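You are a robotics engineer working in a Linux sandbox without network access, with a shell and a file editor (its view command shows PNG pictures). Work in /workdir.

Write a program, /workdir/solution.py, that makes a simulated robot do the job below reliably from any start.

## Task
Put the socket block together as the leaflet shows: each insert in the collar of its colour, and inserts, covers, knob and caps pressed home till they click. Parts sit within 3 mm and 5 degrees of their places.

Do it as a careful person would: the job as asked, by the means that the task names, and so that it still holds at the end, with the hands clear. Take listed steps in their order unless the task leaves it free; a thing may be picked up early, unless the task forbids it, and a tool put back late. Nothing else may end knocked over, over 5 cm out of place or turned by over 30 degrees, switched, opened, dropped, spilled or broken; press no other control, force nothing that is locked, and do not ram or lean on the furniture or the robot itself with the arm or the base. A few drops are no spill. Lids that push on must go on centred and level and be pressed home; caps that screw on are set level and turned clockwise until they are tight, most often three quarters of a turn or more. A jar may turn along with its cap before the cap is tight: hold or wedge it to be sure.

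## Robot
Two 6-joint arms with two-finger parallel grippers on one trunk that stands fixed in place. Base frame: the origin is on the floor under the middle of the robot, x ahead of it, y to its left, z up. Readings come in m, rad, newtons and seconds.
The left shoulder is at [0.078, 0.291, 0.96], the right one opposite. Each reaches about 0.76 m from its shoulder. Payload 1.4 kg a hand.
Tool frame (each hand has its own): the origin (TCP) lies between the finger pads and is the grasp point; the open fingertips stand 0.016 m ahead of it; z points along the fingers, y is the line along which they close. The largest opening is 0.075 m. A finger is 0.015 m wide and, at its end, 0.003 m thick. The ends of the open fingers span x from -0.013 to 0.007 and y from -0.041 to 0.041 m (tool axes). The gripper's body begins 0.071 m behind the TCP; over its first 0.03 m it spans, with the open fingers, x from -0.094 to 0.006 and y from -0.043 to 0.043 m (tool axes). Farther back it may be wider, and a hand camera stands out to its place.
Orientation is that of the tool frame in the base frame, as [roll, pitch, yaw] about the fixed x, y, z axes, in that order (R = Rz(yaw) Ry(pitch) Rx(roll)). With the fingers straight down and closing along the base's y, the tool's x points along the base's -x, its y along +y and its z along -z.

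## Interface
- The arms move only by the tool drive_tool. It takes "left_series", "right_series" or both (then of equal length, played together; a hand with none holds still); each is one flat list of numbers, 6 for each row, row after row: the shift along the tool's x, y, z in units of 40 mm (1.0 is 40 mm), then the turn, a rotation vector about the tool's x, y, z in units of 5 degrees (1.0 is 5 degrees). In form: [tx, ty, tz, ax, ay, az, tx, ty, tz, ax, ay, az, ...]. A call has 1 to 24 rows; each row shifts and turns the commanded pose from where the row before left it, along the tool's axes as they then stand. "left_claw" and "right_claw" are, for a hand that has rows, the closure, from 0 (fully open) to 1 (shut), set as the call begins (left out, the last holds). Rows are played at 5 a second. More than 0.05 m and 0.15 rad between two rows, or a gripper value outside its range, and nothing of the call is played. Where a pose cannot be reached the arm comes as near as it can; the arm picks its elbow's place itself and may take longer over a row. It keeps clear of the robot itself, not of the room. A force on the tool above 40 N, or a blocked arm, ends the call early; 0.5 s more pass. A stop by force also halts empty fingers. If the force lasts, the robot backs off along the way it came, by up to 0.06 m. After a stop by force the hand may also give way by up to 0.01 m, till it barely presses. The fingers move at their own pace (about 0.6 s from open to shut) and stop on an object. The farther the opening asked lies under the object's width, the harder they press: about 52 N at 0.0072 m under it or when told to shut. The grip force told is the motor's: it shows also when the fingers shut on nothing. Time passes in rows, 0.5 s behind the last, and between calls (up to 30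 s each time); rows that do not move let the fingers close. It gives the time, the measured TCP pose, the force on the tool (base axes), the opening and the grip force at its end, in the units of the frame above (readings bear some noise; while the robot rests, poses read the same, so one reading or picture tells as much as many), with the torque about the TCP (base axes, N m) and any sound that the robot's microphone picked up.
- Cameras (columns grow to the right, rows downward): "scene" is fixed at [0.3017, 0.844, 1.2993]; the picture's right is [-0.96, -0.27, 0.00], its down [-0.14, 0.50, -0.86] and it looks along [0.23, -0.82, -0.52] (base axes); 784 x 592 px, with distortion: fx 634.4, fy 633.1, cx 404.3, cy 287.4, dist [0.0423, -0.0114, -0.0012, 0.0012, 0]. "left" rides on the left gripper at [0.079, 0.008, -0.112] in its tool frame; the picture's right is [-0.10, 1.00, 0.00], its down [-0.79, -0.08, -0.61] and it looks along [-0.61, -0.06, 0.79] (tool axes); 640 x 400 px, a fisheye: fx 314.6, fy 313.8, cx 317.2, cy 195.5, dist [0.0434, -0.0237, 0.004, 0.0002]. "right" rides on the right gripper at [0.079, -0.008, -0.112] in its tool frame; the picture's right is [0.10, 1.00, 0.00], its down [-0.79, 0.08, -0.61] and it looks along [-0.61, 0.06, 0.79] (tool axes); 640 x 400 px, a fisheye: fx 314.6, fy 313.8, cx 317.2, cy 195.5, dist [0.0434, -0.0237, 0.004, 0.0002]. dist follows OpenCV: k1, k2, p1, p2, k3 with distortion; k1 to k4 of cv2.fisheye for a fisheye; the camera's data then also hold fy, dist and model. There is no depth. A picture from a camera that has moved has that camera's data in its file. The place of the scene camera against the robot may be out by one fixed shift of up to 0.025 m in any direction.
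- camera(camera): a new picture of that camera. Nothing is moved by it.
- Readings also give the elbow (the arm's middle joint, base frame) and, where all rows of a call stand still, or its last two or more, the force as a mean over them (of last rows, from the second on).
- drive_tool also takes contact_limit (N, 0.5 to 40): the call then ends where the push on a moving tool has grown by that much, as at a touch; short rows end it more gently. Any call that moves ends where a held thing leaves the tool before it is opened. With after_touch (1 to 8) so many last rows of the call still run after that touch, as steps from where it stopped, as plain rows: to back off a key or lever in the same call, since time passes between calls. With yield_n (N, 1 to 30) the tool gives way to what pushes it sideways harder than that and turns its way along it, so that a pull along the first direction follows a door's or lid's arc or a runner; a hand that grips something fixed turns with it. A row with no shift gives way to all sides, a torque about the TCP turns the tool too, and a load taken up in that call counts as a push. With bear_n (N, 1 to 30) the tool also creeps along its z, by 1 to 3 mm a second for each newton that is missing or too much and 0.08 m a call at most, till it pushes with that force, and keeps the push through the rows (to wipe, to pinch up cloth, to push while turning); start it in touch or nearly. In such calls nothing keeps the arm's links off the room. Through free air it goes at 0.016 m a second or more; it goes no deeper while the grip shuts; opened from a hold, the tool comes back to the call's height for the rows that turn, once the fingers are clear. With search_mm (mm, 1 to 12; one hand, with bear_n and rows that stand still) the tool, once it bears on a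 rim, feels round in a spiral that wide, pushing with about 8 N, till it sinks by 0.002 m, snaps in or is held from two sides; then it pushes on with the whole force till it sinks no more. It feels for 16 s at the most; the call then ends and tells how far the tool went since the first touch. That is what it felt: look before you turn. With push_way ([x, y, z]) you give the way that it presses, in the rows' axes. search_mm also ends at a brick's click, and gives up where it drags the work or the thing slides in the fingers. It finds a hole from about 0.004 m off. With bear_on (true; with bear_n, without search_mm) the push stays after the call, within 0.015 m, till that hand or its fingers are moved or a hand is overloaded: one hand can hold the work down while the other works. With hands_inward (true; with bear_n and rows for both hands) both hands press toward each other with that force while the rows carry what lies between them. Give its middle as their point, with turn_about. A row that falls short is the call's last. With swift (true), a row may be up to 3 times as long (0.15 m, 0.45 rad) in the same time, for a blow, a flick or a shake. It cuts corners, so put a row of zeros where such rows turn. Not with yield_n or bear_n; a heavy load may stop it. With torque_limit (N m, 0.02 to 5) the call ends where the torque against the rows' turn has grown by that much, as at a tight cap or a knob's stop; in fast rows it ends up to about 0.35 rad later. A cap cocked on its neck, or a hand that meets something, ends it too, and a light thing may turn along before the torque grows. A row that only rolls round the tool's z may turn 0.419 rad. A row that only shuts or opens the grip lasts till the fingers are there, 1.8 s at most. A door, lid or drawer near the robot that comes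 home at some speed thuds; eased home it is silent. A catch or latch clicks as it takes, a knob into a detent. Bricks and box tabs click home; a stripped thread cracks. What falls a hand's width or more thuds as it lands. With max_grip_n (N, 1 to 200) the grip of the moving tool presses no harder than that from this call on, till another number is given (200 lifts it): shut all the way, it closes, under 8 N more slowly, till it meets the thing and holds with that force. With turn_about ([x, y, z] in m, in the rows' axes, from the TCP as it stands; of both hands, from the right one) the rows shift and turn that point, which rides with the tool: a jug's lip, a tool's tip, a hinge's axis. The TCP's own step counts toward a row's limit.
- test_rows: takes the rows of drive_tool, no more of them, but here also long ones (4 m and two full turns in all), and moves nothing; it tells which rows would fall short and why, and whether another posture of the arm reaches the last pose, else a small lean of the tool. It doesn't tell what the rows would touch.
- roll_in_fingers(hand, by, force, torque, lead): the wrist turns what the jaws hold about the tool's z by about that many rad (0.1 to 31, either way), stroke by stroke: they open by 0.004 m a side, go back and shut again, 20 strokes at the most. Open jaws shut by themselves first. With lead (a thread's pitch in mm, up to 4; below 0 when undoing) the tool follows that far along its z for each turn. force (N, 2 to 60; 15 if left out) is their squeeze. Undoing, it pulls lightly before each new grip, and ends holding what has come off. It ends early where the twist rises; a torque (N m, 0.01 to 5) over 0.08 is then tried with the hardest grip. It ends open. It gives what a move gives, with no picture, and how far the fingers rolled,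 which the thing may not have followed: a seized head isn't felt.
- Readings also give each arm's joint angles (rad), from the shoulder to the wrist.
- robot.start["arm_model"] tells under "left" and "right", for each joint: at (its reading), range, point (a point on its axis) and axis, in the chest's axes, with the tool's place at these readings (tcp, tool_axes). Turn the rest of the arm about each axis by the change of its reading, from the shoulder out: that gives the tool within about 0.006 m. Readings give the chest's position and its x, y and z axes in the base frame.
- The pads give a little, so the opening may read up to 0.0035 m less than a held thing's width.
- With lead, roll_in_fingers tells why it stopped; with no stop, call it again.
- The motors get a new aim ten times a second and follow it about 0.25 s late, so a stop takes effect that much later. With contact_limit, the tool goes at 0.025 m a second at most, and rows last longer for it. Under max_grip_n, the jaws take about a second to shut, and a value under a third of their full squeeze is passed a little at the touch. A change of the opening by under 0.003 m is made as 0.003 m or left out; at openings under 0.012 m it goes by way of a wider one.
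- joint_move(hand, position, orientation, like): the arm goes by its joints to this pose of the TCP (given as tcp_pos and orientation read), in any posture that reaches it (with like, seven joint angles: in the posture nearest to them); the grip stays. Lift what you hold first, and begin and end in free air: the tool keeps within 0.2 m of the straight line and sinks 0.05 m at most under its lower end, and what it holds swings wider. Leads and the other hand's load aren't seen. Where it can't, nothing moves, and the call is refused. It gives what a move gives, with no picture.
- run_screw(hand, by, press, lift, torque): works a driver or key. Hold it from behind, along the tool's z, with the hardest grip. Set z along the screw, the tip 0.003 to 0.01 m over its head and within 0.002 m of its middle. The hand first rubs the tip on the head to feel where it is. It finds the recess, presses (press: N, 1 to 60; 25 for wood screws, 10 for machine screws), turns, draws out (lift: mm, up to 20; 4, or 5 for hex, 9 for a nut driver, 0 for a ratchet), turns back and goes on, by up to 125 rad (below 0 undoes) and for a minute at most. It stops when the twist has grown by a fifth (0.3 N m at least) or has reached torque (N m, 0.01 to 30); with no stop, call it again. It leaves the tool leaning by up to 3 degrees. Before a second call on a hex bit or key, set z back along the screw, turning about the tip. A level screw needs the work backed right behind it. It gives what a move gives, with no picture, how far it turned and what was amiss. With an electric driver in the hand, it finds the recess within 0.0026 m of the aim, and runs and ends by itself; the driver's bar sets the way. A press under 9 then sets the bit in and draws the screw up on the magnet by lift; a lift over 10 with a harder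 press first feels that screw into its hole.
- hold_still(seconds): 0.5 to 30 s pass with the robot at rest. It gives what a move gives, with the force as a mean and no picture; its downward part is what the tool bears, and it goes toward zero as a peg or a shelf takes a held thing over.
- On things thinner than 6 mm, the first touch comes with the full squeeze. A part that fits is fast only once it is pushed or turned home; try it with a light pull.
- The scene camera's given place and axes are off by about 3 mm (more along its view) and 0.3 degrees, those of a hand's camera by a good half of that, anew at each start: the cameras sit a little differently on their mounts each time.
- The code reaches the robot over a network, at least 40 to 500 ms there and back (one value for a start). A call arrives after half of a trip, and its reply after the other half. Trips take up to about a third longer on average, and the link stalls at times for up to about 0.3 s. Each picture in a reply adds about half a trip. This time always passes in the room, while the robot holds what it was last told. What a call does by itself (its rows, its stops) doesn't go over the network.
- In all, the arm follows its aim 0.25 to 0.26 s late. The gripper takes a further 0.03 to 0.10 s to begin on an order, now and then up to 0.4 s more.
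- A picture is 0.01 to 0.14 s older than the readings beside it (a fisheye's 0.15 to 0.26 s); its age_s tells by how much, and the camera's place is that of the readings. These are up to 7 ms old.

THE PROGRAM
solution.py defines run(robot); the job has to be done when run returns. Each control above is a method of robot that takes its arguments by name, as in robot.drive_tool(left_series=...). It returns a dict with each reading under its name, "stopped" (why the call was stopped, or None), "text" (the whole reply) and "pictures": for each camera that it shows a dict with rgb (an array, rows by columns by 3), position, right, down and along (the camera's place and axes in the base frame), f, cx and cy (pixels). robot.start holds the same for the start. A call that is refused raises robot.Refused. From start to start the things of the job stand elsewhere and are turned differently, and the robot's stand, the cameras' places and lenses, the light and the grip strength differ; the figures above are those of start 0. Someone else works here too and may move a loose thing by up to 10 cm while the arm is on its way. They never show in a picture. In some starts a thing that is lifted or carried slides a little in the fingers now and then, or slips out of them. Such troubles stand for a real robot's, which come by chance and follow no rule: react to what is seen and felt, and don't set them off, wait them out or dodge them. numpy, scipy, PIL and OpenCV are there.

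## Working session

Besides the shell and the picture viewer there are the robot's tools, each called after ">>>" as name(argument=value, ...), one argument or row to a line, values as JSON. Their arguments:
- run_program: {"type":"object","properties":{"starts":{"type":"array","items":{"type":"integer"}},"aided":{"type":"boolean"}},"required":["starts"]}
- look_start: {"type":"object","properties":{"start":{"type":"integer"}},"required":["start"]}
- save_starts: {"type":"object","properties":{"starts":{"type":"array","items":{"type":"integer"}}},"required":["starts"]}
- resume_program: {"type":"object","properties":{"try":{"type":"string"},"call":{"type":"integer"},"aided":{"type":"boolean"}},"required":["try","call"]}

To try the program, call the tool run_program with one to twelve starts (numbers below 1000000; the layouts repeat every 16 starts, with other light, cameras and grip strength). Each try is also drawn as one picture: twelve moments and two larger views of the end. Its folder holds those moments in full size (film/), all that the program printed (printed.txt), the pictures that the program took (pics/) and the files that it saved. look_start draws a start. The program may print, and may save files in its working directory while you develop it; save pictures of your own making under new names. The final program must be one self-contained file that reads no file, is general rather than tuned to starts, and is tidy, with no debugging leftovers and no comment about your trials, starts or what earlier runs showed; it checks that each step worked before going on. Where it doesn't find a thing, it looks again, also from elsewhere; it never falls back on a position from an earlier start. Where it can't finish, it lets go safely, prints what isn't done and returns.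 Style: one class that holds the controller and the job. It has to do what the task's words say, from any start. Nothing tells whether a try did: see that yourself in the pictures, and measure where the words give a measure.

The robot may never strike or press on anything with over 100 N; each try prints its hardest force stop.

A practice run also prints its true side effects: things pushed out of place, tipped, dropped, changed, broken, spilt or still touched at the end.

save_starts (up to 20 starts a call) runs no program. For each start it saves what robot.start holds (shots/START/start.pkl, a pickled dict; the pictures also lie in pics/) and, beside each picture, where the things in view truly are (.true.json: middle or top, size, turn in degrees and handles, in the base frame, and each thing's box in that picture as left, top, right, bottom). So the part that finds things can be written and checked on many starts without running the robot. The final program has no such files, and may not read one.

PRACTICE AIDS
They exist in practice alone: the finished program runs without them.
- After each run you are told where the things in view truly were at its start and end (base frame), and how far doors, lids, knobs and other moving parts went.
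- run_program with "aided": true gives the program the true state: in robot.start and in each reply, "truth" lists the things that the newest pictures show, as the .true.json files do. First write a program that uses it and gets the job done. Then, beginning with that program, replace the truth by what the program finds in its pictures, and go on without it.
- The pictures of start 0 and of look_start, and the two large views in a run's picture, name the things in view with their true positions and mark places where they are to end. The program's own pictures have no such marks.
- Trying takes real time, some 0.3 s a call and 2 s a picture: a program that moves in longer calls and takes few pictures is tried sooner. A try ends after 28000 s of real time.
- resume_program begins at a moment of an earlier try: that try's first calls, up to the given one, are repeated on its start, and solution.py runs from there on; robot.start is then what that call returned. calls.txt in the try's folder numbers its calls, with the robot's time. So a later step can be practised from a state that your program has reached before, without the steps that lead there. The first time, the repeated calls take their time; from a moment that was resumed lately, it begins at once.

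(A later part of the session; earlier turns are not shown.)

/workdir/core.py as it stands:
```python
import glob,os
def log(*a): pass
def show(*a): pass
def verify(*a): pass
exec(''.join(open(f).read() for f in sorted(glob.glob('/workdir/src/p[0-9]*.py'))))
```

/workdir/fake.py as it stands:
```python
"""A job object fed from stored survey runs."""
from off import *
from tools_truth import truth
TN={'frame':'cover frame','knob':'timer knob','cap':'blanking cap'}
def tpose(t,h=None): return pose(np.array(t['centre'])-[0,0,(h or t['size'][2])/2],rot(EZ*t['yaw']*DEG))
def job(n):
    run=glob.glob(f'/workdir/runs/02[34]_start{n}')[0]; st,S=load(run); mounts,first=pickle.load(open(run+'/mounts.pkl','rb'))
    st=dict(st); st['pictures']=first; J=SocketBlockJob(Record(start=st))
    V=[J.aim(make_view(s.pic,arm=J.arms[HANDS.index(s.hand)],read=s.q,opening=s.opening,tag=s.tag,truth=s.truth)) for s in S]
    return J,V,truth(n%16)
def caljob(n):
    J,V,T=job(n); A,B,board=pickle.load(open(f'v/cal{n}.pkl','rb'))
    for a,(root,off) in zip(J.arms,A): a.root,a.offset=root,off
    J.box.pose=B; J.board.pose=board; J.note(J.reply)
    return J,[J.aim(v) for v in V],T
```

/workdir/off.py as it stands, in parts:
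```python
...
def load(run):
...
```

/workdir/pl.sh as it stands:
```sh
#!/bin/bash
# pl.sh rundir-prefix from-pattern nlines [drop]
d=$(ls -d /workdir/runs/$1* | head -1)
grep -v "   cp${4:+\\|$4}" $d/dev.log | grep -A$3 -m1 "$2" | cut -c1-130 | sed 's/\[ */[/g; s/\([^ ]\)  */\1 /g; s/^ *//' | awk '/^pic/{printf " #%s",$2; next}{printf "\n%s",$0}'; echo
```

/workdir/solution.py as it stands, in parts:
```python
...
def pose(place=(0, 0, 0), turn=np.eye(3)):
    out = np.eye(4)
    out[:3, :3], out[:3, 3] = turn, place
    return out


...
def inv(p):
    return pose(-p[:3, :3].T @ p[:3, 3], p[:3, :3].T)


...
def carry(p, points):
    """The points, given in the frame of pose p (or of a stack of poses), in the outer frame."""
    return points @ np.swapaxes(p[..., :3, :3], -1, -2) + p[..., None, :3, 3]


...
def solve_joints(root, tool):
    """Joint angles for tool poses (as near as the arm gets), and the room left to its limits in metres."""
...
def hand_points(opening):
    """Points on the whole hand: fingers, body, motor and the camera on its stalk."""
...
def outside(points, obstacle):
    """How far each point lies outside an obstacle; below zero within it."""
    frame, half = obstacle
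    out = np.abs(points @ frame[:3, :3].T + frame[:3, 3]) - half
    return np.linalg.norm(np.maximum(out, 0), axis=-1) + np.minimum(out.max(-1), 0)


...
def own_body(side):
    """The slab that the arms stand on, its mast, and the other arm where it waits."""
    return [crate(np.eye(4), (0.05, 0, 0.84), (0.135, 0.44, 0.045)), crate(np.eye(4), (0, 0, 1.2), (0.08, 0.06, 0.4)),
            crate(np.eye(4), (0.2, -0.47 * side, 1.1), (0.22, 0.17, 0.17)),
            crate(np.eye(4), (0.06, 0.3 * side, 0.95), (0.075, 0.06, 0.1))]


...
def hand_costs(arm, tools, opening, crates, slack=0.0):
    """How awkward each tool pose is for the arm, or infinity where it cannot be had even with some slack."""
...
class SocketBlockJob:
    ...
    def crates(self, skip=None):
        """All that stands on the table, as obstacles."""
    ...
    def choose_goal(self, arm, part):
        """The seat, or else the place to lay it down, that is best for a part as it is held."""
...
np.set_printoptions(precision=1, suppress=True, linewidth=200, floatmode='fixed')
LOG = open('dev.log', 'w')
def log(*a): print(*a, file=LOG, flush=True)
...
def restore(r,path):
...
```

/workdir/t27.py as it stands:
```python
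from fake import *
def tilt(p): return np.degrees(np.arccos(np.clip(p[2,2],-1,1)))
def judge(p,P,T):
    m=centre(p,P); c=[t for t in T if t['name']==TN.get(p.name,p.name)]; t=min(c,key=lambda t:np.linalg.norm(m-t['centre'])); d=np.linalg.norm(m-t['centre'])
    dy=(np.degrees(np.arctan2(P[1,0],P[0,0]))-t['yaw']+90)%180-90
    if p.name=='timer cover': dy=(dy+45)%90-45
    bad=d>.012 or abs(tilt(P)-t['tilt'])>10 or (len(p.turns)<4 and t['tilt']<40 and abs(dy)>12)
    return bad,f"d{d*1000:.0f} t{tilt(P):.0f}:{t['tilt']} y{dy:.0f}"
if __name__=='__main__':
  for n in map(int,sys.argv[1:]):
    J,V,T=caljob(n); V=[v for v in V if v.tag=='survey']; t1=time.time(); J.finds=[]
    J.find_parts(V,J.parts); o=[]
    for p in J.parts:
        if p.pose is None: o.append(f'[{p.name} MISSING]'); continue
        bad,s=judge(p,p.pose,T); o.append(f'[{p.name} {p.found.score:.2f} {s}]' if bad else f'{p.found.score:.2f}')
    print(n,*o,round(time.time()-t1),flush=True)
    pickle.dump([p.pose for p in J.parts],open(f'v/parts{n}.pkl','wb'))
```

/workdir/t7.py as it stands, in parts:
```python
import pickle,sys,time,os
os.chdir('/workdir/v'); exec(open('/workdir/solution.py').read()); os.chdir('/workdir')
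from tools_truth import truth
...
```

```bash
cd /workdir && ./pl.sh 032_start3 "PART socket insert" 330 'land\|truth' | cut -c1-110
```

```text
PART socket insert 28 #30
inspect 0.31 [-2.0 12.2 -7.0] tilt 89
found [('socket insert', np.float64(0.42))] #36
inspect 0.57 [-1.2 3.1 -3.4] tilt 89
plan socket insert 0.23 0.23 3.14
arm right width 0.046 lean 19 fitting False
see part 0.73 [2.1 2.2 -5.3] 1.3 #38
see part 0.69 [0.5 -0.9 0.9] 1.0 #40
closed 45.2 46.0
see held 0.69 [-0.8 0.0 -0.7] [-0.0 -0.2 0.0] #44
goal stage 2.9 [537.6 -81.3 772.0]
see held 0.75 [0.0 -0.1 -0.1] [-0.1 -0.2 -0.1] #46 #53
inspect 0.23 [1.7 1.4 -5.6] tilt 88
found [('socket insert', np.float64(0.33))] #59
inspect 0.29 [1.5 1.5 -2.6] tilt 177
found [('socket insert', np.float64(0.26)), ('switch insert', np.float64(0.61)), ('timer insert', np.float64(0
inspect 0.43 [5.0 -2.4 0.5] tilt 87
plan socket insert 0.18 0.44 1.01
arm right width 0.046 lean 27 fitting True
see part 0.46 [-2.7 11.9 -3.6] 2.0
see part 0.61 [-2.2 13.7 -4.7] 3.4 #91
see part 0.58 [1.9 -2.2 0.4] 3.3
see part 0.58 [2.0 -2.2 0.4] 3.3 #93
closed 44.9 46.0
see held 0.57 [1.2 0.0 0.1] [0.1 -0.1 -0.2] #99
goal seat 0.56 [645.9 -34.5 787.0]
see held 0.65 [0.9 0.2 -0.8] [0.2 0.2 0.0] #101
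see box 0.76 [0.8 8.0 3.4] [0.2 0.1 -0.7] #101
see held 0.68 [0.2 0.1 -0.3] [0.0 0.5 -0.0] #103
see box 0.76 [1.7 -1.8 0.2] [0.3 0.1 -0.2] #103
at [-3.6 -3.5 1.1] [-6.0 5.6 0.1]
at [0.8 2.1 -17.5] [-0.6 0.3 0.2]
at [-3.0 0.2 -19.2] [-0.7 0.6 0.5]
see box 0.75 [-2.6 2.3 -0.3] [-0.0 0.1 0.2] #111
see held 0.49 [-0.4 -0.0 -0.4] [-0.0 0.0 0.0] #111
seat off [0.0 2.0 13.9] [-0.7 0.8 0.4]
press right 21 0.54
see box 0.75 [0.8 -0.1 0.9] [0.2 0.0 0.1] #116
sits 0.52 [0.0 -0.1 1.2] #116
seat off [0.0 -0.1 1.2] [0.0 0.1 0.0]
tip [-0.7 0.2 -3.8] 0
tip 14 [-1.1 -1.2 -4.1] 0
call 122 ['heard: snap']
tip 20 [1.4 0.3 -5.1] 1
PART switch insert 124 #127
inspect 0.73 [3.8 0.8 -3.6] tilt 1
plan switch insert 0.02 1.1 2.0
arm left width 0.046 lean 51 fitting True
see part 0.8 [4.9 -0.4 -3.4] 0.6 #129
see part 0.62 [1.1 1.6 1.0] 2.6 #131
closed 44.9 46.0
see held 0.69 [0.6 -0.3 0.3] [-0.2 1.3 -0.1] #135
goal seat 0.67 [631.6 43.2 792.1]
see held 0.77 [0.1 -0.1 -0.2] [-0.1 0.4 0.1] #137
see box 0.83 [3.1 -7.7 -0.2] [-0.1 -0.3 0.9] #137
see held 0.73 [-0.0 -0.0 0.1] [-0.0 0.1 0.1] #139
see box 0.82 [-0.0 0.3 -0.4] [-0.1 -0.3 -0.1] #139
at [-15.6 -14.1 1.0] [-5.3 5.4 0.4]
at [3.1 -0.9 -19.0] [-1.4 -0.5 -0.3]
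at [1.9 -1.6 -19.3] [-1.2 -0.1 -0.3]
see box 0.8 [-2.5 -2.9 -0.3] [-0.0 -0.7 -0.4] #147
see held 0.7 [0.1 -0.0 -0.1] [-0.0 0.1 0.0] #147
seat off [-0.3 1.1 13.1] [-1.7 -0.1 0.2]
press left 20 0.56
see box 0.77 [0.8 -0.8 1.6] [-0.1 -0.2 0.1] #152
sits 0.65 [0.0 -0.1 1.3] #152
seat off [0.0 -0.1 1.3] [-0.0 0.0 0.0]
tip [-0.2 -2.6 -5.6] 1
tip 14 [-1.0 -3.9 -6.4] 1
call 158 ['heard: snap']
tip 20 [-1.6 -4.3 -7.6] 2
PART timer insert 160 #162
inspect 0.82 [2.4 -5.5 -2.4] tilt 1
plan timer insert 0.01 0.34 0.83
arm right width 0.046 lean 50 fitting True
see part 0.8 [2.0 10.1 -4.8] 0.7 #165
see part 0.66 [1.8 -0.5 0.1] 0.3 #167
closed 44.9 46.0
see held 0.76 [-1.0 0.2 0.1] [0.1 0.6 0.0] #171
goal seat 0.43 [663.2 -106.4 791.5]
see held 0.72 [-0.1 0.0 0.1] [0.1 0.4 -0.1] #173
see box 0.37 [-5.4 3.7 -2.4] [0.2 -0.3 0.8]
see box 0.43 [-6.8 8.0 -1.8] [-0.2 -0.7 0.2] #173
refind box 0.84 [-2.3 7.8 -5.1]
TROUBLE the box was not where it had been 175
goal seat 0.41 [657.5 -98.8 787.5]
see held 0.73 [0.0 0.0 0.0] [0.0 -0.0 -0.0] #177
see box 0.72 [0.9 3.3 2.5] [0.0 -0.2 -0.2] #177
see held 0.67 [-0.2 -0.0 0.2] [0.0 0.0 -0.0] #179
see box 0.69 [1.1 -2.4 0.2] [0.0 -0.1 -0.1] #179
at [-3.4 -2.8 0.1] [-5.9 5.0 -0.3]
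at [13.5 8.9 -1.0] [1.4 -1.2 -1.8]
at [-1.5 0.3 -11.8] [-0.2 0.1 0.3]
see box 0.7 [-1.6 1.4 -0.9] [-0.1 -0.1 -0.0] #187
see held 0.72 [0.2 -0.0 -0.2] [-0.0 0.0 -0.0] #187
seat off [0.3 1.3 21.1] [-0.2 0.2 0.4]
press right 19 0.36
see box 0.69 [0.4 0.4 1.2] [0.1 -0.1 0.2] #192
sits 0.71 [0.0 0.0 1.4] #192
seat off [0.0 0.0 1.4] [0.1 -0.1 0.0]
tip [-1.5 -0.2 -3.8] 2
tip 14 [-0.8 0.6 -4.4] 2
call 198 ['heard: snap']
tip 20 [1.0 0.9 -5.6] 3
PART frame 200 #203
inspect 0.67 [1.4 -0.9 0.0] tilt 1
plan frame 0.02 0.42 1.17
arm left width 0.018000000000000002 lean 50 fitting True
see part 0.91 [-1.0 1.3 2.1] 0.6 #205
see part 0.85 [0.1 0.7 0.3] 0.2 #207
closed 16.8 18.000000000000004
see held 0.64 [-0.5 0.1 -0.3] [0.0 0.1 -0.1] #211
goal seat 0.8 [643.2 -26.7 799.9]
see held 0.57 [-0.1 -0.0 0.2] [0.1 0.2 0.0] #214
see box 0.4 [5.8 -9.2 2.3] [0.1 0.4 -0.7]
see box 0.41 [4.5 -9.3 4.3] [0.5 0.3 0.5] #214
refind box 0.77 [0.5 -8.0 1.7]
TROUBLE the box was not where it had been 216
goal stage 3.59 [494.8 241.5 760.2]
see held 0.67 [0.2 0.0 -0.2] [0.1 -0.1 0.1] #218 #226
inspect 0.66 [0.9 -1.1 -4.1] tilt 0
plan frame 0.04 0.85 2.19
arm left width 0.018000000000000002 lean 55 fitting True
see part 0.89 [-0.8 1.5 2.8] 0.6 #228
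see part 0.76 [-0.7 0.4 0.0] 0.4 #230
closed 16.8 18.000000000000004
see held 0.64 [-0.3 -0.0 -0.3] [0.2 -0.6 -0.1] #234
goal seat 1.55 [647.8 -34.5 801.4]
see held 0.6 [0.3 -0.0 -0.1] [0.0 -0.4 0.2] #237
see box 0.78 [0.6 -2.4 -0.7] [-0.0 -0.3 -0.0] #237
see held 0.64 [0.2 -0.0 0.4] [0.2 0.0 -0.2] #239
see box 0.82 [1.9 3.2 0.3] [-0.1 -0.2 0.2] #239
at [2.4 0.3 1.7] [0.6 -0.4 -0.2]
at [2.9 0.1 -0.6] [0.7 -0.1 -0.4]
at [0.4 -3.2 -6.2] [-0.4 0.5 -0.3]
see box 0.8 [-1.6 -1.9 -2.0] [-0.0 -0.7 -0.4] #244
see held 0.78 [-0.7 -0.0 -1.1] [0.3 -0.2 -0.3] #244
seat off [-1.0 -1.5 1.1] [-0.7 0.1 -0.1]
press right 20 0.8
see box 0.58 [-0.7 7.6 1.6] [0.3 0.3 -0.4]
see box 0.58 [-0.7 7.6 1.6] [0.3 0.3 -0.4] #250
sits 0.82 [-0.0 -0.0 0.5] #250
seat off [-0.0 -0.0 0.5] [-0.0 0.0 -0.1]
PART socket cover 250 #252
inspect 0.84 [1.2 4.6 0.8] tilt 1
plan socket cover 0.07 1.35 2.72
arm right width 0.056 lean 49 fitting True
see part 0.81 [1.4 0.9 -1.2] 0.7 #254
see part 0.8 [0.3 0.6 -0.2] 0.1 #256
closed 55.1 56.0
see held 0.76 [-2.5 -0.1 -0.8] [-0.1 0.5 -0.0] #260
goal seat 1.19 [648.9 -28.1 808.5]
see held 0.65 [0.3 0.1 -0.1] [0.1 0.1 0.0] #262
see box 0.67 [0.8 -0.6 1.0] [0.1 0.4 -0.1] #262
see held 0.69 [-0.1 0.0 -0.0] [0.1 -0.1 -0.0] #264
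see box 0.71 [0.4 0.4 0.7] [0.2 0.1 0.1] #264
at [3.5 -3.2 -0.3] [-4.0 3.1 0.3]
at [-1.7 -2.8 -2.3] [-0.8 0.9 0.3]
at [-1.4 -3.3 -8.5] [-1.1 -0.0 0.3]
see box 0.67 [-2.3 1.2 -1.5] [-0.1 0.2 -0.1] #272
see held 0.71 [-0.1 0.0 0.0] [0.0 0.1 -0.0] #272
seat off [0.5 -1.6 1.2] [-1.1 0.2 0.4]
press right 21 0.55
see box 0.58 [1.0 0.3 0.8] [0.2 0.2 0.4]
see box 0.58 [1.0 0.3 0.8] [0.2 0.2 0.3] #277
sits 0.83 [0.0 -0.2 1.6] #277
seat off [0.0 -0.2 1.6] [0.1 -0.1 -0.0]
tip [-0.5 -0.9 -3.8] 3
tip 14 [-0.8 -1.1 -4.1] 3
tip 20 [0.5 1.8 -3.4] 3
call 284 ['heard: snap', 'stopped in row 10 (right hand): the arm was blocked (hand on something outside); the
tip 24 [-0.5 5.7 6.9] 4
PART switch cover 287 #289
inspect 0.64 [0.6 7.5 -1.2] tilt 1
plan switch cover 0.07 0.51 1.99
arm left width 0.056 lean 50 fitting True
see part 0.78 [2.9 -9.2 -3.4] 0.4 #292
see part 0.83 [1.1 2.0 0.4] 0.2 #294
closed 55.1 56.0
see held 0.76 [0.2 -0.1 -0.4] [0.0 -0.5 -0.1] #299
goal seat 1.63 [633.7 42.7 810.4]
see held 0.58 [0.3 -0.1 -0.3] [-0.0 0.1 -0.1] #301
see box 0.71 [2.4 -7.1 -0.8] [-0.1 0.0 0.6] #301
see held 0.63 [0.2 -0.1 -0.3] [-0.0 -0.0 -0.0] #303
see box 0.72 [0.3 -0.6 0.6] [-0.1 -0.2 0.0] #303
at [-8.9 -7.0 0.7] [-2.6 2.6 0.6]
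at [-5.1 -3.9 -2.5] [-1.3 1.0 0.3]
at [0.8 -1.4 -9.0] [-0.5 0.2 0.1]
see box 0.76 [-2.4 -2.0 -1.9] [-0.1 -0.2 -0.5] #311
see held 0.72 [-0.2 -0.1 0.2] [-0.1 0.0 -0.1] #311
seat off [-0.5 0.9 1.1] [-0.5 0.2 0.7]
press left 21 0.68
see box 0.65 [0.6 -1.1 3.5] [-0.1 -0.2 0.3] #316
sits 0.63 [-0.0 -0.1 1.2] #316
seat off [-0.0 -0.1 1.2] [0.1 0.2 0.0]
tip [-1.0 -2.8 -7.2] 4
tip 14 [-1.4 -4.3 -7.5] 4
call 322 ['heard: snap']
tip 20 [0.3 -5.0 -8.4] 5
PART timer cover 324 #327
inspect 0.54 [6.6 1.5 -3.0] tilt 1
plan timer cover 0.1 0.71 1.71
arm right width 0.056 lean 50 fitting True
see part 0.72 [1.9 2.2 -1.6] 0.7 #329
see part 0.59 [1.2 0.8 0.5] 0.3
see part 0.59 [1.2 0.8 0.5] 0.3 #331
closed 55.1 56.0
see held 0.63 [-1.3 0.0 -1.5] [0.0 -0.3 -0.0] #335
goal seat 1.21 [664.9 -106.5 810.7]
see held 0.62 [0.4 0.0 -0.5] [-0.1 0.1 0.1] #337
see box 0.32 [-6.7 1.0 -2.0] [-0.1 0.3 0.3]
see box 0.4 [-8.1 8.9 -1.9] [-0.4 -0.0 -0.1] #337
refind box 0.78 [-3.0 7.8 -5.2]
TROUBLE the box was not where it had been 339
goal seat 1.08 [656.6 -99.0 806.8]
see held 0.61 [0.1 -0.0 -0.2] [-0.0 -0.1 0.1] #341
see box 0.65 [2.6 1.1 2.3] [0.2 -0.0 -0.1] #341
see held 0.58 [0.0 0.0 0.0] [-0.0 0.1 0.0] #343
see box 0.67 [0.4 0.0 0.2] [0.2 -0.1 -0.1] #343
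at [1.6 2.4 -0.5] [-3.9 3.0 -0.1]
at [-4.2 0.7 -8.3] [-0.5 0.7 0.5]
at [-1.9 0.8 -8.3] [-0.2 -0.1 0.1]
see box 0.69 [-1.5 1.4 -1.8] [-0.0 0.0 0.1] #351
see held 0.72 [0.2 0.0 -0.3] [0.1 -0.1 -0.0] #351
seat off [-0.0 1.4 1.3] [0.0 0.0 -0.1]
press right 19 0.44
see box 0.31 [3.8 -3.3 5.2] [0.1 0.3 -0.6]
see box 0.32 [3.2 -0.5 5.2] [0.1 0.4 -0.7] #356
refind box 0.71 [-0.9 -3.8 1.2]
```

```bash
cd /workdir && cat off.py | head -40; ls runs/032_start4 | head -30 | tr '\n' ' '; cat > /tmp/d1.py <<'E'
import sys; sys.path.insert(0,'/workdir')
from off import *
import pickle
src=open('/workdir/solution.py').read().replace("LOG = open('dev.log', 'w')","LOG=sys.stdout")
exec(src)
r=Record(start={})
J=restore(r,'/workdir/runs/032_start4/cp_260.pkl')
arm=[a for a in J.arms if a.part][0]; part=arm.part
seat,goal=J.choose_goal(arm,part)
tool=J.box.pose@seat@pose((0,0,part.joint.entry-part.joint.depth))@inv(arm.hold)
print(inv(J.box.pose)@tool*1000)
for op in (arm.opening,arm.width+part.joint.spare):
    print(op,hand_costs(arm,tool[None],op,J.crates(part),.004))
    P=carry(tool,hand_points(op))
    for i,c in enumerate(J.crates(part)+own_body(arm.side)):
        d=outside(P,c)
        if d.min()<.006: print(i,d.min()*1000,hand_points(op)[d.argmin()]*1000,c[1]*1000)
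print(solve_joints(arm.root,tool)[1])
E
python3 /tmp/d1.py
```

```text
from core import *
import pickle,sys,time
np.set_printoptions(precision=2,suppress=True,linewidth=200)
def load(run):
    st,sh=pickle.load(open(run+'/shots.pkl','rb'))
    roots={}
    for n in HANDS:
        p=np.array(st['arm_model'][n]['point'])+st['chest position']; roots[n]=pose(np.r_[p[0,:2],p[1,2]])
    out=[]
    for s in sh:
        h=s['hand']; p=dict(s['pic']); p['rgb']=cv2.imdecode(p['rgb'],1); r=s['read']
        T=pose(r[h+'_tcp_pos'],Rotation.from_euler('xyz',r[h+'_orientation']).as_matrix())
        out.append(Record(hand=h,pic=p,tool=T,q=solve_joints(roots[h],T)[0],root=roots[h],cam=camera_pose(p),opening=r[h+'_grip_width'],tag=s['tag'],truth=s['truth'],read=r,n=s['n'],extra=s.get('extra')))
    return st,out
def view_of(s,off=np.zeros(6)):
    T=chain(s.root,s.q+off)[0]
    return make_view(s.pic,T@inv(s.tool)@s.cam,placed(hand_screens(s.opening),T))
def draw(view,shape,p,im,col=(0,255,0),k=1,screens=()):
    h,i,_=showing_edges(view,shape,p[None],screens)
    for u in pixels(view,carry(p,shape.at[i])): cv2.circle(im,(int((u[0]+.5)*k*4-2),int((u[1]+.5)*k*4-2)),3,col,-1,cv2.LINE_AA,2)
def big(view,k=1): return cv2.resize(view.rgb[:,:,::-1],None,fx=k,fy=k,interpolation=cv2.INTER_CUBIC)
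from devlib import sheet
def shot(S,n):
    s=[s for s in S if s.n==n][0]; e=s.extra[-1]; T=e['tool'][HANDS.index(s.hand)]
    return make_view(s.pic,e['cam'],placed(hand_screens(s.opening),T)),e['poses'],T
def zoom(v,shape,p,size=500,g=.6,dots=True,fill=.6):
    u=pixels(v,carry(p,shape.points)); c=(u.min(0)+u.max(0))/2; r=(u.max(0)-u.min(0)).max()*fill; k=size/(2*r)
    M=np.array([[k,0,size/2-k*c[0]],[0,k,size/2-k*c[1]]]); im=cv2.warpAffine(v.rgb[:,:,::-1],M,(size,size),flags=cv2.INTER_CUBIC); im=(255*(im/255.)**g).astype(np.uint8)
    if dots:
        h,i,_=showing_edges(v,shape,p[None])
        for a in pixels(v,carry(p,shape.at[i])): cv2.circle(im,tuple(((M@np.r_[a,1])*4).astype(int).tolist()),4,(0,255,0),-1,cv2.LINE_AA,2)
    return im
calls.txt cp_105.pkl cp_115.pkl cp_130.pkl cp_141.pkl cp_151.pkl cp_171.pkl cp_173.pkl cp_183.pkl cp_198.pkl cp_210.pkl cp_220.pkl cp_235.pkl cp_246.pkl cp_256.pkl cp_258.pkl cp_260.pkl cp_262.pkl cp_264.pkl cp_266.pkl cp_268.pkl cp_270.pkl cp_272.pkl cp_274.pkl cp_276.pkl cp_278.pkl cp_28.pkl cp_280.pkl cp_40.pkl cp_56.pkl    goal seat 2.21 [485.5  22.8 808.8]
[[  822.4    -0.9   568.8    67.6]
 [   -0.1 -1000.0    -1.5    -0.1]
 [  568.8     1.2  -822.4    75.9]
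 [    0.0     0.0     0.0  1000.0]]
0.0552 [inf]
12 4.200891051590553 [ -8.0 -30.6  16.0] [111.0  40.0   3.5]
13 -0.5215327596758447 [-42.4 -27.6 -12.0] [28.0 28.0 10.2]
14 0.34837105615680336 [-94.0  27.6 -58.0] [28.0 28.0  8.0]
0.062 [2.2]
12 4.196724909514119 [ -8.0 -34.0  16.0] [111.0  40.0   3.5]
13 2.878463195420702 [-42.4 -31.0 -12.0] [28.0 28.0 10.2]
14 2.974938960491263 [-94.0 -31.0 -58.0] [28.0 28.0  8.0]
0.01104653623226961
```

```bash
cd /workdir && cat > /tmp/d2.py <<'E'
import pickle,sys,numpy as np
for run in sys.argv[1:]:
    st,S=pickle.load(open(f'/workdir/runs/{run}/shots.pkl','rb'))
    o=[]
    for s in S:
        b=[t for t in (s['truth'] or []) if t['name']=='wall box']
        if b: o.append(f"{s['n']}:{b[0]['tilt']}")
    print(run,' '.join(o))
E
python3 /tmp/d2.py 032_start3 032_start11 032_start1
```

```text
032_start3 5:6 7:6 9:6 11:6 13:6 15:6 18:6 20:6 22:6 24:6 26:6 28:6 30:6 32:6 34:6 36:6 38:6 40:6 44:6 46:6 53:6 55:6 57:6 59:6 62:6 64:6 66:6 68:6 70:6 72:6 75:6 77:6 79:6 81:6 83:6 85:6 88:6 91:6 93:6 99:6 101:6 103:6 111:5 116:6 127:6 129:6 131:6 135:6 137:6 139:6 147:5 152:6 162:0 165:0 167:0 171:0 173:0 175:0 177:0 179:0 187:0 192:0 203:6 205:6 207:6 211:6 214:6 216:6 218:6 226:6 228:6 230:6 234:6 237:6 239:6 244:5 250:6 252:6 254:6 256:6 260:6 262:6 264:6 272:6 277:6 289:6 292:6 294:6 299:6 301:6 303:6 311:6 316:6 327:0 329:0 331:0 335:0 337:0 339:0 341:0 343:0 351:0 356:6 358:6 360:6 362:6 372:6 374:6 376:6 380:6 382:6 384:6 389:6 394:6 404:6 407:6 409:6 413:6 415:6 417:6 422:6 427:6 436:6 439:6 441:6 445:6 447:6 449:6 454:6 459:6
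032_start11 5:6 7:6 9:6 11:6 13:6 15:6 18:6 20:6 22:6 24:6 26:6 28:6 31:6 34:6 36:6 40:6 42:6 49:6 51:6 53:6 57:6 59:6 66:6 68:6 70:6 74:6 76:6 78:6 86:6 91:6 102:6 105:6 107:6 111:6 113:6 115:6 123:6 128:6 138:6 140:6 142:6 146:6 148:6 150:6 158:6 163:6 174:6 176:6 178:6 182:6 185:6 187:6 192:6 198:6 200:6 202:6 204:6 208:6 210:6 212:6 220:7 225:6 236:6 239:6 241:6 243:6 246:6 248:6 250:6 252:6 256:6 258:6 265:7 267:7 269:7 273:7 275:7 277:7 285:7 290:7 301:7 303:7 305:7 309:7 311:7 313:7 321:7 324:7 332:7 335:10 342:10 344:10 346:10 350:10 352:10 354:10 356:10 358:10 366:8 369:10 377:8 382:10 393:10 395:10 397:10 401:10 403:10 405:10 410:10 415:10 425:10 427:10 429:10 433:10 435:10 437:10 442:10 445:10 450:10 455:10 464:10 466:10 468:10 475:10 477:10 485:10 488:10 490:10 494:10 496:10 498:10 503:10 508:10
032_start1 5:0 7:0 9:0 11:0 13:0 15:0 18:0 20:0 22:0 24:0 26:0 28:0 30:0 32:0 34:0 37:0 41:0 43:0 47:0 50:0 52:0 60:0 66:0 77:0 79:0 81:0 85:0 87:0 89:0 97:0 102:0 113:0 116:0 118:0 123:0 125:0 127:0 135:0 140:0 151:0 153:0 155:0 159:0 162:0 164:0 169:0 172:0 177:0 180:0 185:0 188:0 193:0 197:0 205:0 207:0 209:0 213:0 215:0 217:0 222:0 227:0 229:0 231:0 233:0 237:0 239:0 241:0 249:0 254:0 265:0 267:0 269:0 273:0 275:0 277:0 285:0 290:0 302:0 304:0 306:0 311:0 313:0 321:0 323:0 325:0 329:0 331:0 333:0 341:0 344:0 352:0 355:0 363:0 365:0 367:0 371:0 373:0 375:0 383:0 388:0 390:0 392:0 395:0 397:0 399:0 410:0 412:0 414:0 419:0 421:0 423:0 428:0 433:0 435:0 437:0 439:0 449:0 451:0 453:0 457:0 459:0 461:0 466:0 471:0 480:0 483:0 485:0 490:0 492:0 494:0 499:0 504:0
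```

```bash
cd /workdir && ./pl.sh 032_start1 "PART frame" 62 'land\|truth' | cut -c1-110; ./pl.sh 032_start1 "TROUBLE it would not go in 353" 100 'land' | cut -c1-110
```

```text
PART frame 148 #151
inspect 0.65 [3.6 -1.8 1.8] tilt 0
plan frame 0.02 0.27 0.64
arm left width 0.018000000000000002 lean 45 fitting True
see part 0.81 [-3.0 1.6 0.6] 0.9 #153
see part 0.83 [0.2 -2.3 -0.4] 0.4 #155
closed 16.8 18.000000000000004
see held 0.69 [-2.6 0.1 -2.3] [-0.0 -0.3 0.1] #159
goal seat 0.69 [609.8 57.6 802.0]
see held 0.64 [-0.5 -0.1 0.8] [-0.2 0.4 -0.1] #162
see box 0.77 [2.8 -6.9 0.4] [-0.6 -0.3 -0.4] #162
see held 0.62 [0.1 -0.0 -0.1] [-0.1 0.1 -0.1] #164
see box 0.79 [0.2 -1.5 0.2] [-0.6 -0.4 -0.4] #164
at [0.0 0.1 0.3] [0.3 0.0 0.0]
at [-0.6 -0.5 -0.2] [0.1 0.1 -0.1]
at [0.3 1.2 -1.0] [0.2 -0.2 0.2]
see box 0.72 [-0.3 0.6 -1.4] [-0.5 0.0 -0.1] #169
see held 0.7 [-0.7 -0.1 -0.0] [-0.2 -0.5 0.1] #169
seat off [1.1 1.7 4.9] [1.0 0.1 0.3]
see held 0.62 [0.4 -0.0 -0.2] [-0.1 0.4 -0.1] #172
see box 0.78 [-0.1 -0.4 1.0] [-0.3 -0.3 0.1] #172
at [0.2 1.0 0.8] [0.3 0.2 -0.1]
at [0.2 0.9 0.5] [0.3 0.2 -0.1]
at [1.5 0.4 -0.7] [0.1 -0.2 -0.0]
see box 0.72 [0.2 0.8 -1.0] [-0.3 0.1 -0.0] #177
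see held 0.7 [-0.7 -0.0 -0.3] [-0.2 -0.8 0.2] #177
seat off [2.4 0.3 4.9] [1.1 0.2 -0.0]
see held 0.63 [0.4 -0.0 -0.1] [-0.0 0.4 -0.0] #180
see box 0.78 [0.2 -1.1 1.7] [-0.3 -0.3 -0.0] #180
at [0.7 1.2 0.4] [0.6 0.0 0.1]
at [0.4 0.5 -0.2] [0.4 0.1 -0.0]
at [1.3 -0.2 -1.6] [0.1 -0.2 -0.1]
see box 0.72 [-0.2 0.9 -1.8] [-0.2 0.0 -0.1] #185
see held 0.7 [-0.5 -0.0 -0.2] [-0.2 -0.2 0.2] #185
seat off [2.2 0.0 4.8] [0.6 0.1 -0.0]
see held 0.65 [0.2 -0.0 0.1] [-0.0 0.3 -0.1] #188
see box 0.79 [-0.0 -0.9 1.5] [-0.1 -0.2 0.1] #188
at [1.0 1.0 0.5] [0.2 -0.0 -0.0]
at [-0.4 1.7 0.1] [0.5 -0.0 0.1]
at [1.1 0.7 -0.2] [0.2 -0.1 -0.6]
see box 0.72 [0.4 1.4 -0.6] [-0.1 0.1 -0.0] #193
see held 0.7 [-0.5 -0.0 -0.2] [-0.1 -0.6 0.2]

TROUBLE it would not go in 353
goal stage 3.86 [451.5 -104.7 752.0]
see held 0.76 [0.2 0.0 -0.4] [0.0 0.1 0.1] #355
truth [4.9 3.6 -4.0] tilt 1 7 yaw 1 #363
inspect 0.66 [-1.1 -3.9 -1.4] tilt 1
truth [2.3 0.8 -1.1] tilt 1 0 yaw -89
plan timer cover 0.1 0.49 1.49
arm right width 0.056 lean 50 fitting True
see part 0.73 [2.5 -1.3 -1.6] 0.5 #365
truth [3.7 -1.2 -1.3] tilt 0 0 yaw 1
see part 0.61 [0.9 -0.3 -0.1] 0.2 #367
truth [4.6 -1.5 -1.4] tilt 0 0 yaw 1
closed 55.1 56.0
see held 0.56 [-0.1 -0.1 -0.7] [-0.1 -0.2 0.0] #371
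truth [5.2 -3.1 -0.4] tilt 1 0 yaw 1
goal seat 1.06 [611.0 -14.3 808.3]
wide held 0.46 0.64 34 46
see held 0.46 [0.2 -0.0 -0.5] [-0.0 -0.1 0.0] #373
truth [6.8 -0.9 2.4] tilt 0 1 yaw 1
see box 0.62 [2.9 -1.3 2.0] [0.3 -0.1 -0.4]
see box 0.61 [2.9 -1.3 2.0] [0.3 -0.1 -0.4] #373
wide held 0.43 0.6 29 36
see held 0.43 [0.0 -0.0 -0.0] [-0.0 -0.1 -0.0] #375
truth [5.8 2.4 2.1] tilt 0 1 yaw 1
see box 0.63 [-2.0 2.8 -0.1] [0.3 -0.0 0.5] #375
at [1.3 2.9 0.5] [-3.7 3.2 0.2]
at [-0.8 2.3 -7.9] [-0.1 0.3 -0.1]
at [0.5 2.9 -7.7] [0.2 -0.0 -0.2]
see box 0.73 [-1.1 -0.9 -0.9] [0.0 0.2 0.0] #383
see held 0.58 [0.3 -0.0 -0.4] [0.0 0.2 -0.1] #383
truth [3.9 1.4 2.2] tilt 0 0 yaw 2
seat off [-0.1 3.2 0.9] [0.2 0.2 -0.2]
press right 19 0.59
see box 0.55 [0.9 0.8 1.2] [0.2 0.0 -0.2]
see box 0.55 [0.9 0.8 1.2] [0.2 0.0 -0.2] #388
sits 0.36 [0.1 0.0 1.2] #388
TROUBLE it does not sit in its place 388
see box 0.63 [1.0 -2.9 -0.2] [0.2 -0.3 0.0] #390
sits 0.41 [-0.0 -0.0 1.0] #390 #390
inspect 0.19 [-0.6 -1.5 -0.9] tilt 0
truth [4.5 -0.2 1.7] tilt 0 0 yaw -89
found [('timer cover', False)]
found [('timer cover', False)]
see box 0.6 [0.6 -4.6 0.0] [-0.7 0.1 -0.6]
see box 0.6 [0.6 -4.6 0.0] [-0.7 0.1 -0.6] #397
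sits 0.69 [-0.0 -0.1 1.0] #397
seat off [-0.0 -0.1 1.0] [-0.5 -0.0 0.0]
press left 19 0.66
see box 0.57 [0.7 -1.3 0.6] [-0.8 -0.2 -0.3]
see box 0.57 [0.7 -1.3 0.6] [-0.8 -0.2 -0.3] #399
sits 0.63 [0.1 -0.0 1.0] #399
seat off [0.1 -0.0 1.0] [-0.4 0.0 0.0]
tip [0.1 -0.2 -3.4] 5
tip 14 [-2.1 -1.1 -3.2] 5
call 405 ['heard: snap']
tip 20 [0.1 -1.4 -4.9] 6
PART knob 407 #410
inspect 0.79 [3.1 -0.0 -2.9] tilt 4
truth [6.0 1.5 -2.0] tilt 4 0 yaw -70
plan knob 0.14 0.24 0.73
arm right width 0.027 lean 41 fitting True
see part 0.8 [3.9 -0.5 -2.2] 2.1 #412
truth [7.0 0.1 -1.1] tilt 3 0 yaw -72
see part 0.61 [-1.0 1.5 0.4] 0.4 #414
truth [5.9 1.6 -0.7] tilt 3 0 yaw -72
closed 26.7 27.0
wide held 0.49 0.58 10 15
see held 0.49 [-1.9 0.0 -1.2] [0.0 0.4 -0.0] #419
truth [6.1 1.4 -0.1] tilt 4 0 yaw -72
goal seat 0.52 [612.2 -20.7 827.0]
wide held 0.4 0.77 5 27
see held 0.77 [2.2 -0.0 -4.8] [-0.0 -3.2 0.0] #421
truth [-0.2 -1.0 3.7] tilt 4 4 yaw 18
see box 0.62 [-1.1 7.9 -0.8] [0.4 0.4 1.0] #421
see held 0.81 [-0.0 -0.0 -0.0] [-0.0 -0.0 0.0]
```

View /workdir/v/s.png

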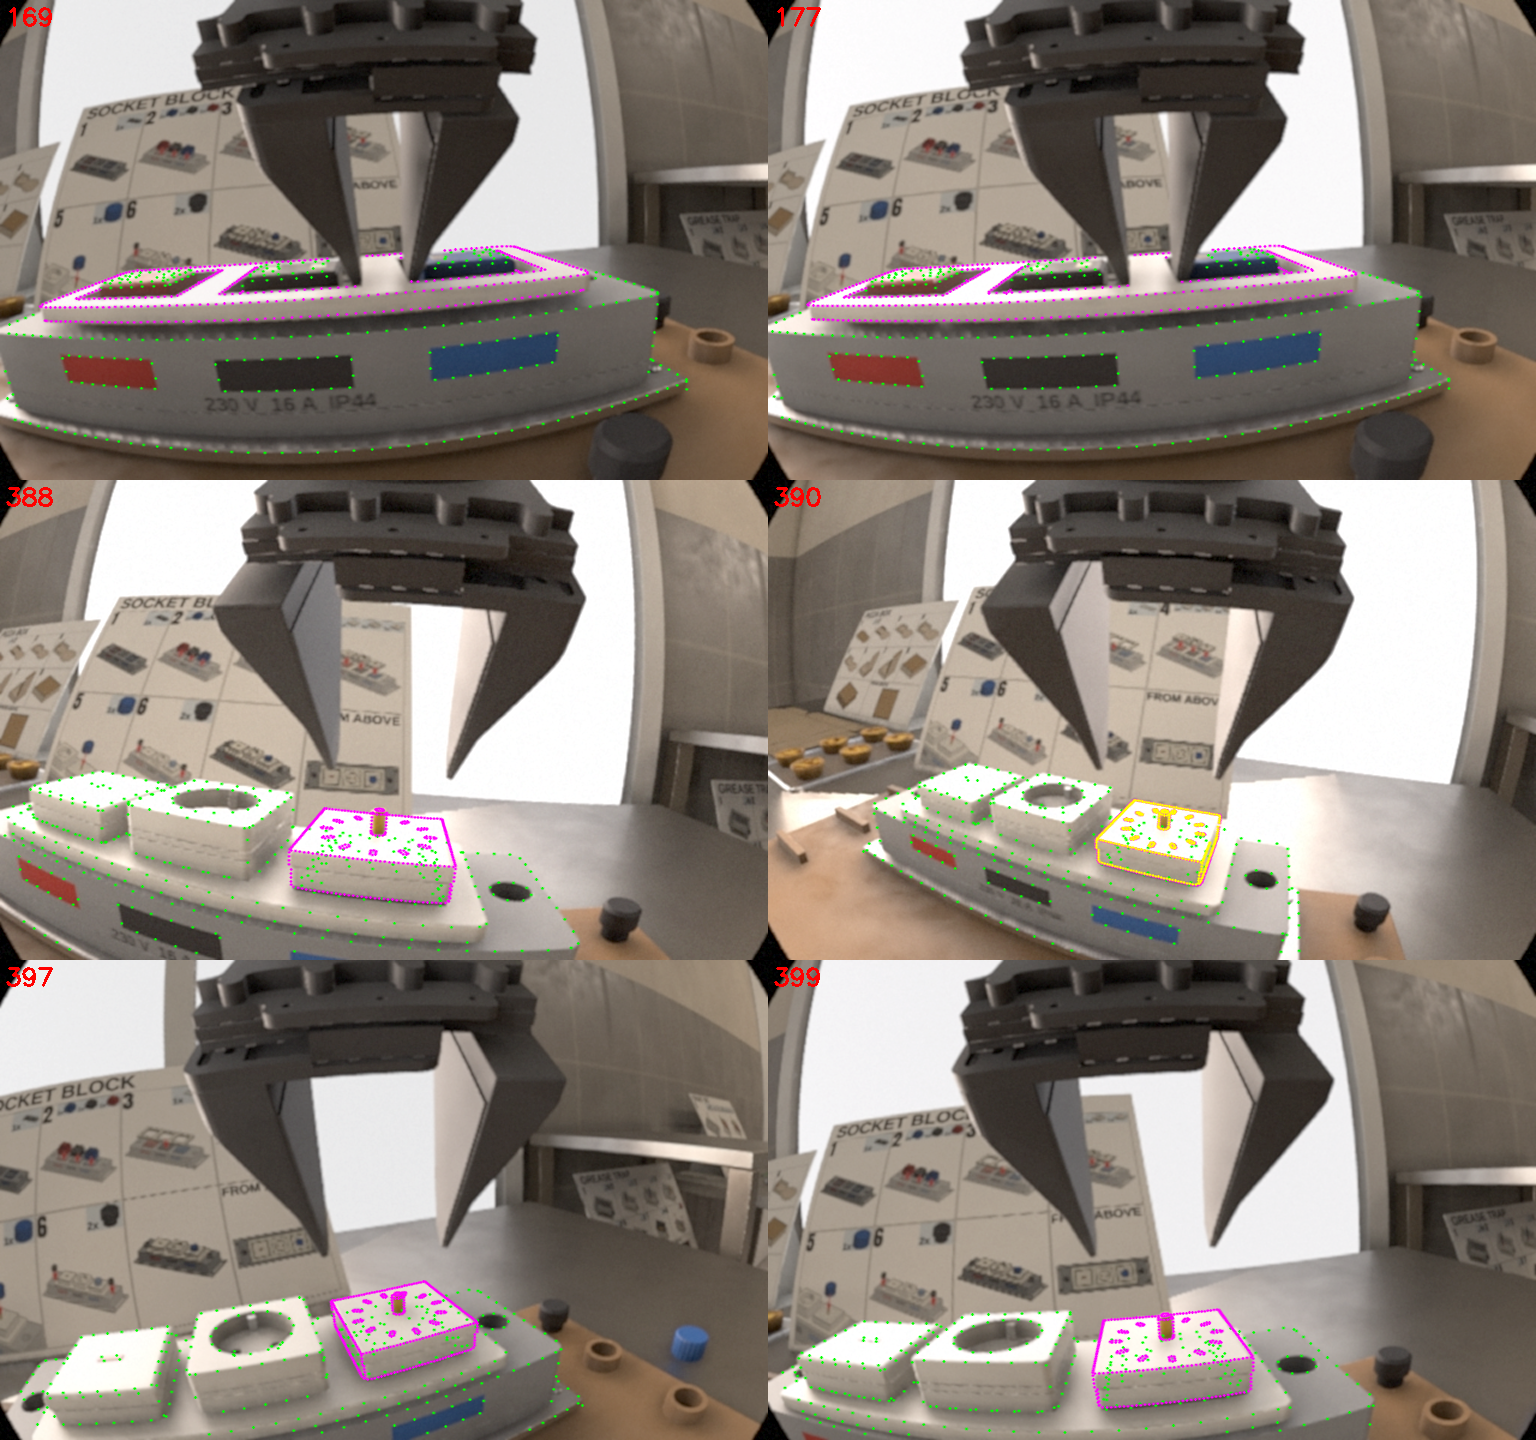

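```bash
cd /workdir && for d in runs/02[5-9]* runs/03*; do [ -f $d/calls.txt ] || continue; a=$(ls -tr --time-style=+%s -l $d/pics/* | head -1 | awk '{print $6}'); b=$(stat -c %Y $d/calls.txt); f=$(ls -tr $d/cp_*.pkl 2>/dev/null| head -1); l=$(ls -t $d/cp_*.pkl 2>/dev/null| head -1); [ -n "$f" ] && echo "$d $(basename $f) $(basename $l) $(( $(stat -c %Y $l) - $(stat -c %Y $f) )) s  $(grep '  cp' $d/dev.log | sed -n '1p;$p' | tr '\n' ' ')"; done
```

```text
runs/025_start14 cp_28.pkl cp_671.pkl 1857 s     cp 28 t 46.2 cpu 51    cp 671 t 1403.5 cpu 194 
runs/025_start6 cp_28.pkl cp_371.pkl 856 s     cp 28 t 39.2 cpu 65    cp 371 t 717.7 cpu 124 
runs/025_start7 cp_28.pkl cp_630.pkl 1643 s     cp 28 t 41.0 cpu 56    cp 630 t 1223.6 cpu 200 
runs/025_start8 cp_28.pkl cp_602.pkl 1363 s     cp 28 t 34.1 cpu 58    cp 602 t 999.6 cpu 167 
runs/030_start1 cp_28.pkl cp_139.pkl 232 s     cp 28 t 36.2 cpu 76    cp 139 t 290.9 cpu 94 
runs/030_start11 cp_28.pkl cp_336.pkl 652 s     cp 28 t 40.4 cpu 71    cp 336 t 724.5 cpu 137 
runs/030_start3 cp_28.pkl cp_286.pkl 607 s     cp 28 t 46.0 cpu 65    cp 286 t 690.7 cpu 143 
runs/030_start4 cp_28.pkl cp_518.pkl 1181 s     cp 28 t 40.7 cpu 65    cp 518 t 1134.5 cpu 197 
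runs/032_start1 cp_28.pkl cp_511.pkl 2100 s     cp 28 t 36.8 cpu 237    cp 511 t 1142.5 cpu 514 
runs/032_start11 cp_28.pkl cp_515.pkl 2261 s     cp 28 t 41.4 cpu 130    cp 515 t 1243.1 cpu 403 
runs/032_start3 cp_28.pkl cp_466.pkl 2291 s     cp 28 t 46.0 cpu 264    cp 466 t 1285.8 cpu 674 
runs/032_start4 cp_28.pkl cp_280.pkl 1262 s     cp 28 t 41.3 cpu 119    cp 280 t 671.4 cpu 278 
```

```bash
cd /workdir && cat core.py | head; export OMP_NUM_THREADS=1 OPENBLAS_NUM_THREADS=1; python3 -m cProfile -s tottime t27.py 25 2>&1 | head -30; python3 -c "
import time,numpy as np
t=time.time(); s=0
for i in range(10**7): s+=i
print(time.time()-t)"; ps aux --sort=-%cpu | head -5
```

```text
import glob,os
def log(*a): pass
def show(*a): pass
def verify(*a): pass
exec(''.join(open(f).read() for f in sorted(glob.glob('/workdir/src/p[0-9]*.py'))))
25 0.45 0.63 0.70 0.73 0.83 0.67 0.47 0.72 0.57 0.54 39
         2424221 function calls (2407896 primitive calls) in 42.488 seconds

   Ordered by: internal time

   ncalls  tottime  percall  cumtime  percall filename:lineno(function)
    72489   11.526    0.000   11.526    0.000 {method 'reduce' of 'numpy.ufunc' objects}
     2395    8.525    0.004   17.562    0.007 <string>:259(ray_hits)
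      862    4.219    0.005   12.389    0.014 <string>:347(match_edges)
      194    2.137    0.011   27.594    0.142 <string>:389(fit)
     2222    1.740    0.001    1.740    0.001 {remap}
     6982    1.352    0.000    1.352    0.000 {built-in method numpy._core._multiarray_umath.c_einsum}
     3836    1.256    0.000    1.429    0.000 <string>:304(pixels)
     2216    1.214    0.001    3.087    0.001 <string>:362(<genexpr>)
      862    0.946    0.001   17.903    0.021 <string>:331(showing_edges)
     3832    0.879    0.000    1.389    0.000 <string>:323(turned)
      106    0.495    0.005    0.495    0.005 {filter2D}
     4008    0.457    0.000    0.457    0.000 {built-in method scipy.sparse._sparsetools.csr_matvecs}
    11543    0.392    0.000    0.392    0.000 {method 'astype' of 'numpy.ndarray' objects}
     2222    0.344    0.000    0.410    0.000 fromnumeric.py:1533(resize)
    16179    0.337    0.000    0.450    0.000 _index_tricks_impl.py:344(__getitem__)
    22876    0.330    0.000    1.224    0.000 _linalg.py:2623(norm)
      562    0.262    0.000    3.350    0.006 {built-in method builtins.sum}
        5    0.259    0.052    2.747    0.549 <string>:467(overhead)
      252    0.227    0.001    0.440    0.002 <string>:453(paint_shares)
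    17581    0.223    0.000    0.883    0.000 <string>:20(unit)
       26    0.205    0.008    0.205    0.008 {imdecode}
       61    0.198    0.003    0.198    0.003 {method 'partition' of 'numpy.ndarray' objects}
       56    0.196    0.004    0.196    0.004 {GaussianBlur}
     3836    0.173    0.000    0.173    0.000 <string>:299(bent)
0.8949127197265625
USER       PID %CPU %MEM    VSZ   RSS TTY      STAT START   TIME COMMAND
root      5913  0.7  0.0      0     0 ?        I    15:46   1:15 [kdamond.0]
root         1  0.4  0.3  66200 13684 ?        S<Ll 11:21   1:48 /process_api --firecracker-init --addr 0.0.0.0:2024 --max-ws-buffer-size 32768 --block-local-connections --log-vsock-port 5002 --control-vsock-port 5001 --listen-vsock-port 2024 --tcp-readiness-only --auth-required
root      7192  0.0  0.0      0     0 ?        I    18:00   0:00 [kworker/1:2-events_freezable]
```

```bash
cd /workdir && cat > rel.py <<'E'
import pickle,sys,numpy as np
from scipy.spatial.transform import Rotation as R
np.set_printoptions(precision=1,suppress=True)
run,name=sys.argv[1:3]; lo,hi=map(int,sys.argv[3:5])
st,S=pickle.load(open(f'/workdir/runs/{run}/shots.pkl','rb'))
for s in S:
    if lo<=s['n']<=hi:
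        b=[t for t in s['truth'] if t['name']=='wall box']; 
        for t in s['truth']:
            if t['name']==name and b:
                B=b[0]; print(s['n'],(np.array(t['centre'])-B['centre'])@R.from_euler('z',B['yaw'],degrees=True).as_matrix()*1000,'yaw',(t['yaw']-B['yaw']+90)%180-90,'tilt',t['tilt'],B['tilt'])
print(b)
E
python3 rel.py 032_start1 "cover frame" 160 230;  ./pl.sh 032_start1 "TROUBLE it would not go in 194" 42 'land\|truth' | cut -c1-110
```

```text
162 [-3.  -1.9 64. ] yaw -1.0 tilt 1 0
164 [-2.1 -3.  41. ] yaw 0.0 tilt 1 0
169 [ 1.  1. 30.] yaw -1.0 tilt 1 0
172 [-1. -2. 41.] yaw -1.0 tilt 1 0
177 [ 3.  -0.1 30. ] yaw -1.0 tilt 1 0
180 [-2. -2. 40.] yaw -1.0 tilt 1 0
185 [ 2. -0. 30.] yaw -1.0 tilt 0 0
188 [-1.  0. 43.] yaw -1.0 tilt 0 0
193 [ 3.  -0.1 30. ] yaw -2.0 tilt 1 0
197 [-225.1  -59.1   17. ] yaw 89.0 tilt 1 0
205 [-226.   -53.1  -12. ] yaw 89.0 tilt 0 0
207 [-226.   -53.1  -12. ] yaw 89.0 tilt 0 0
209 [-226.   -53.1  -12. ] yaw 89.0 tilt 0 0
213 [-225.9  -52.1   29. ] yaw 89.0 tilt 1 0
215 [-4.  -0.9 64. ] yaw 0.0 tilt 0 0
217 [-2.1 -3.  39. ] yaw 0.0 tilt 1 0
222 [ 0.  0. 26.] yaw -1.0 tilt 0 0
227 [ 0.  0. 25.] yaw 0.0 tilt 0 0
229 [ 0.  0. 25.] yaw 0.0 tilt 0 0
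[{'name': 'wall box', 'centre': [0.609, 0.056, 0.777], 'size': [0.32, 0.104, 0.051], 'yaw': -89.0, 'tilt': 0, 'foot_top_z': [0.752, 0.803]}]

TROUBLE it would not go in 194
goal stage 1.9 [545.7 273.1 762.4]
see held 0.62 [0.5 0.0 -0.3] [0.2 0.1 -0.0] #197 #205
inspect 0.66 [1.8 -1.4 -3.4] tilt 0
plan frame 0.12 0.35 0.71
arm left width 0.018000000000000002 lean 35 fitting True
see part 0.79 [-0.3 2.5 2.1] 0.7 #207
see part 0.75 [0.4 -0.2 -0.6] 0.2 #209
closed 16.8 18.000000000000004
see held 0.68 [0.6 -0.1 -0.5] [-0.4 -0.0 0.1] #213
goal seat 0.4 [612.9 51.3 801.8]
see held 0.76 [0.2 0.3 -0.3] [0.0 0.1 0.1] #215
see box 0.82 [-0.5 -1.5 0.6] [0.1 0.2 -0.1] #215
see held 0.8 [-0.1 0.1 0.1] [0.1 0.1 0.1] #217
see box 0.86 [0.2 0.5 0.6] [0.2 -0.1 0.1] #217
at [0.3 0.1 -3.1] [0.1 0.1 -0.0]
at [-0.5 0.1 -3.4] [-0.1 0.3 0.0]
at [-1.8 0.3 -4.1] [0.0 0.7 0.2]
see box 0.85 [0.0 1.4 -1.1] [0.1 0.1 0.0] #222
see held 0.81 [0.1 -0.0 -0.5] [0.4 -0.2 -0.0] #222
seat off [-0.3 -0.3 1.3] [0.4 0.4 -0.0]
call 224 ['heard: pop, pop']
press left 18 0.26
see box 0.54 [0.1 -1.1 0.9] [-0.2 0.1 0.1]
see box 0.54 [0.1 -1.1 0.9] [-0.2 0.1 0.1] #227
sits 0.82 [-0.0 0.1 0.5] #227
seat off [-0.0 0.1 0.5] [0.0 0.1 -0.0]
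PART socket cover 227 #229
inspect 0.8 [1.6 -3.9 -2.7] tilt 1
```

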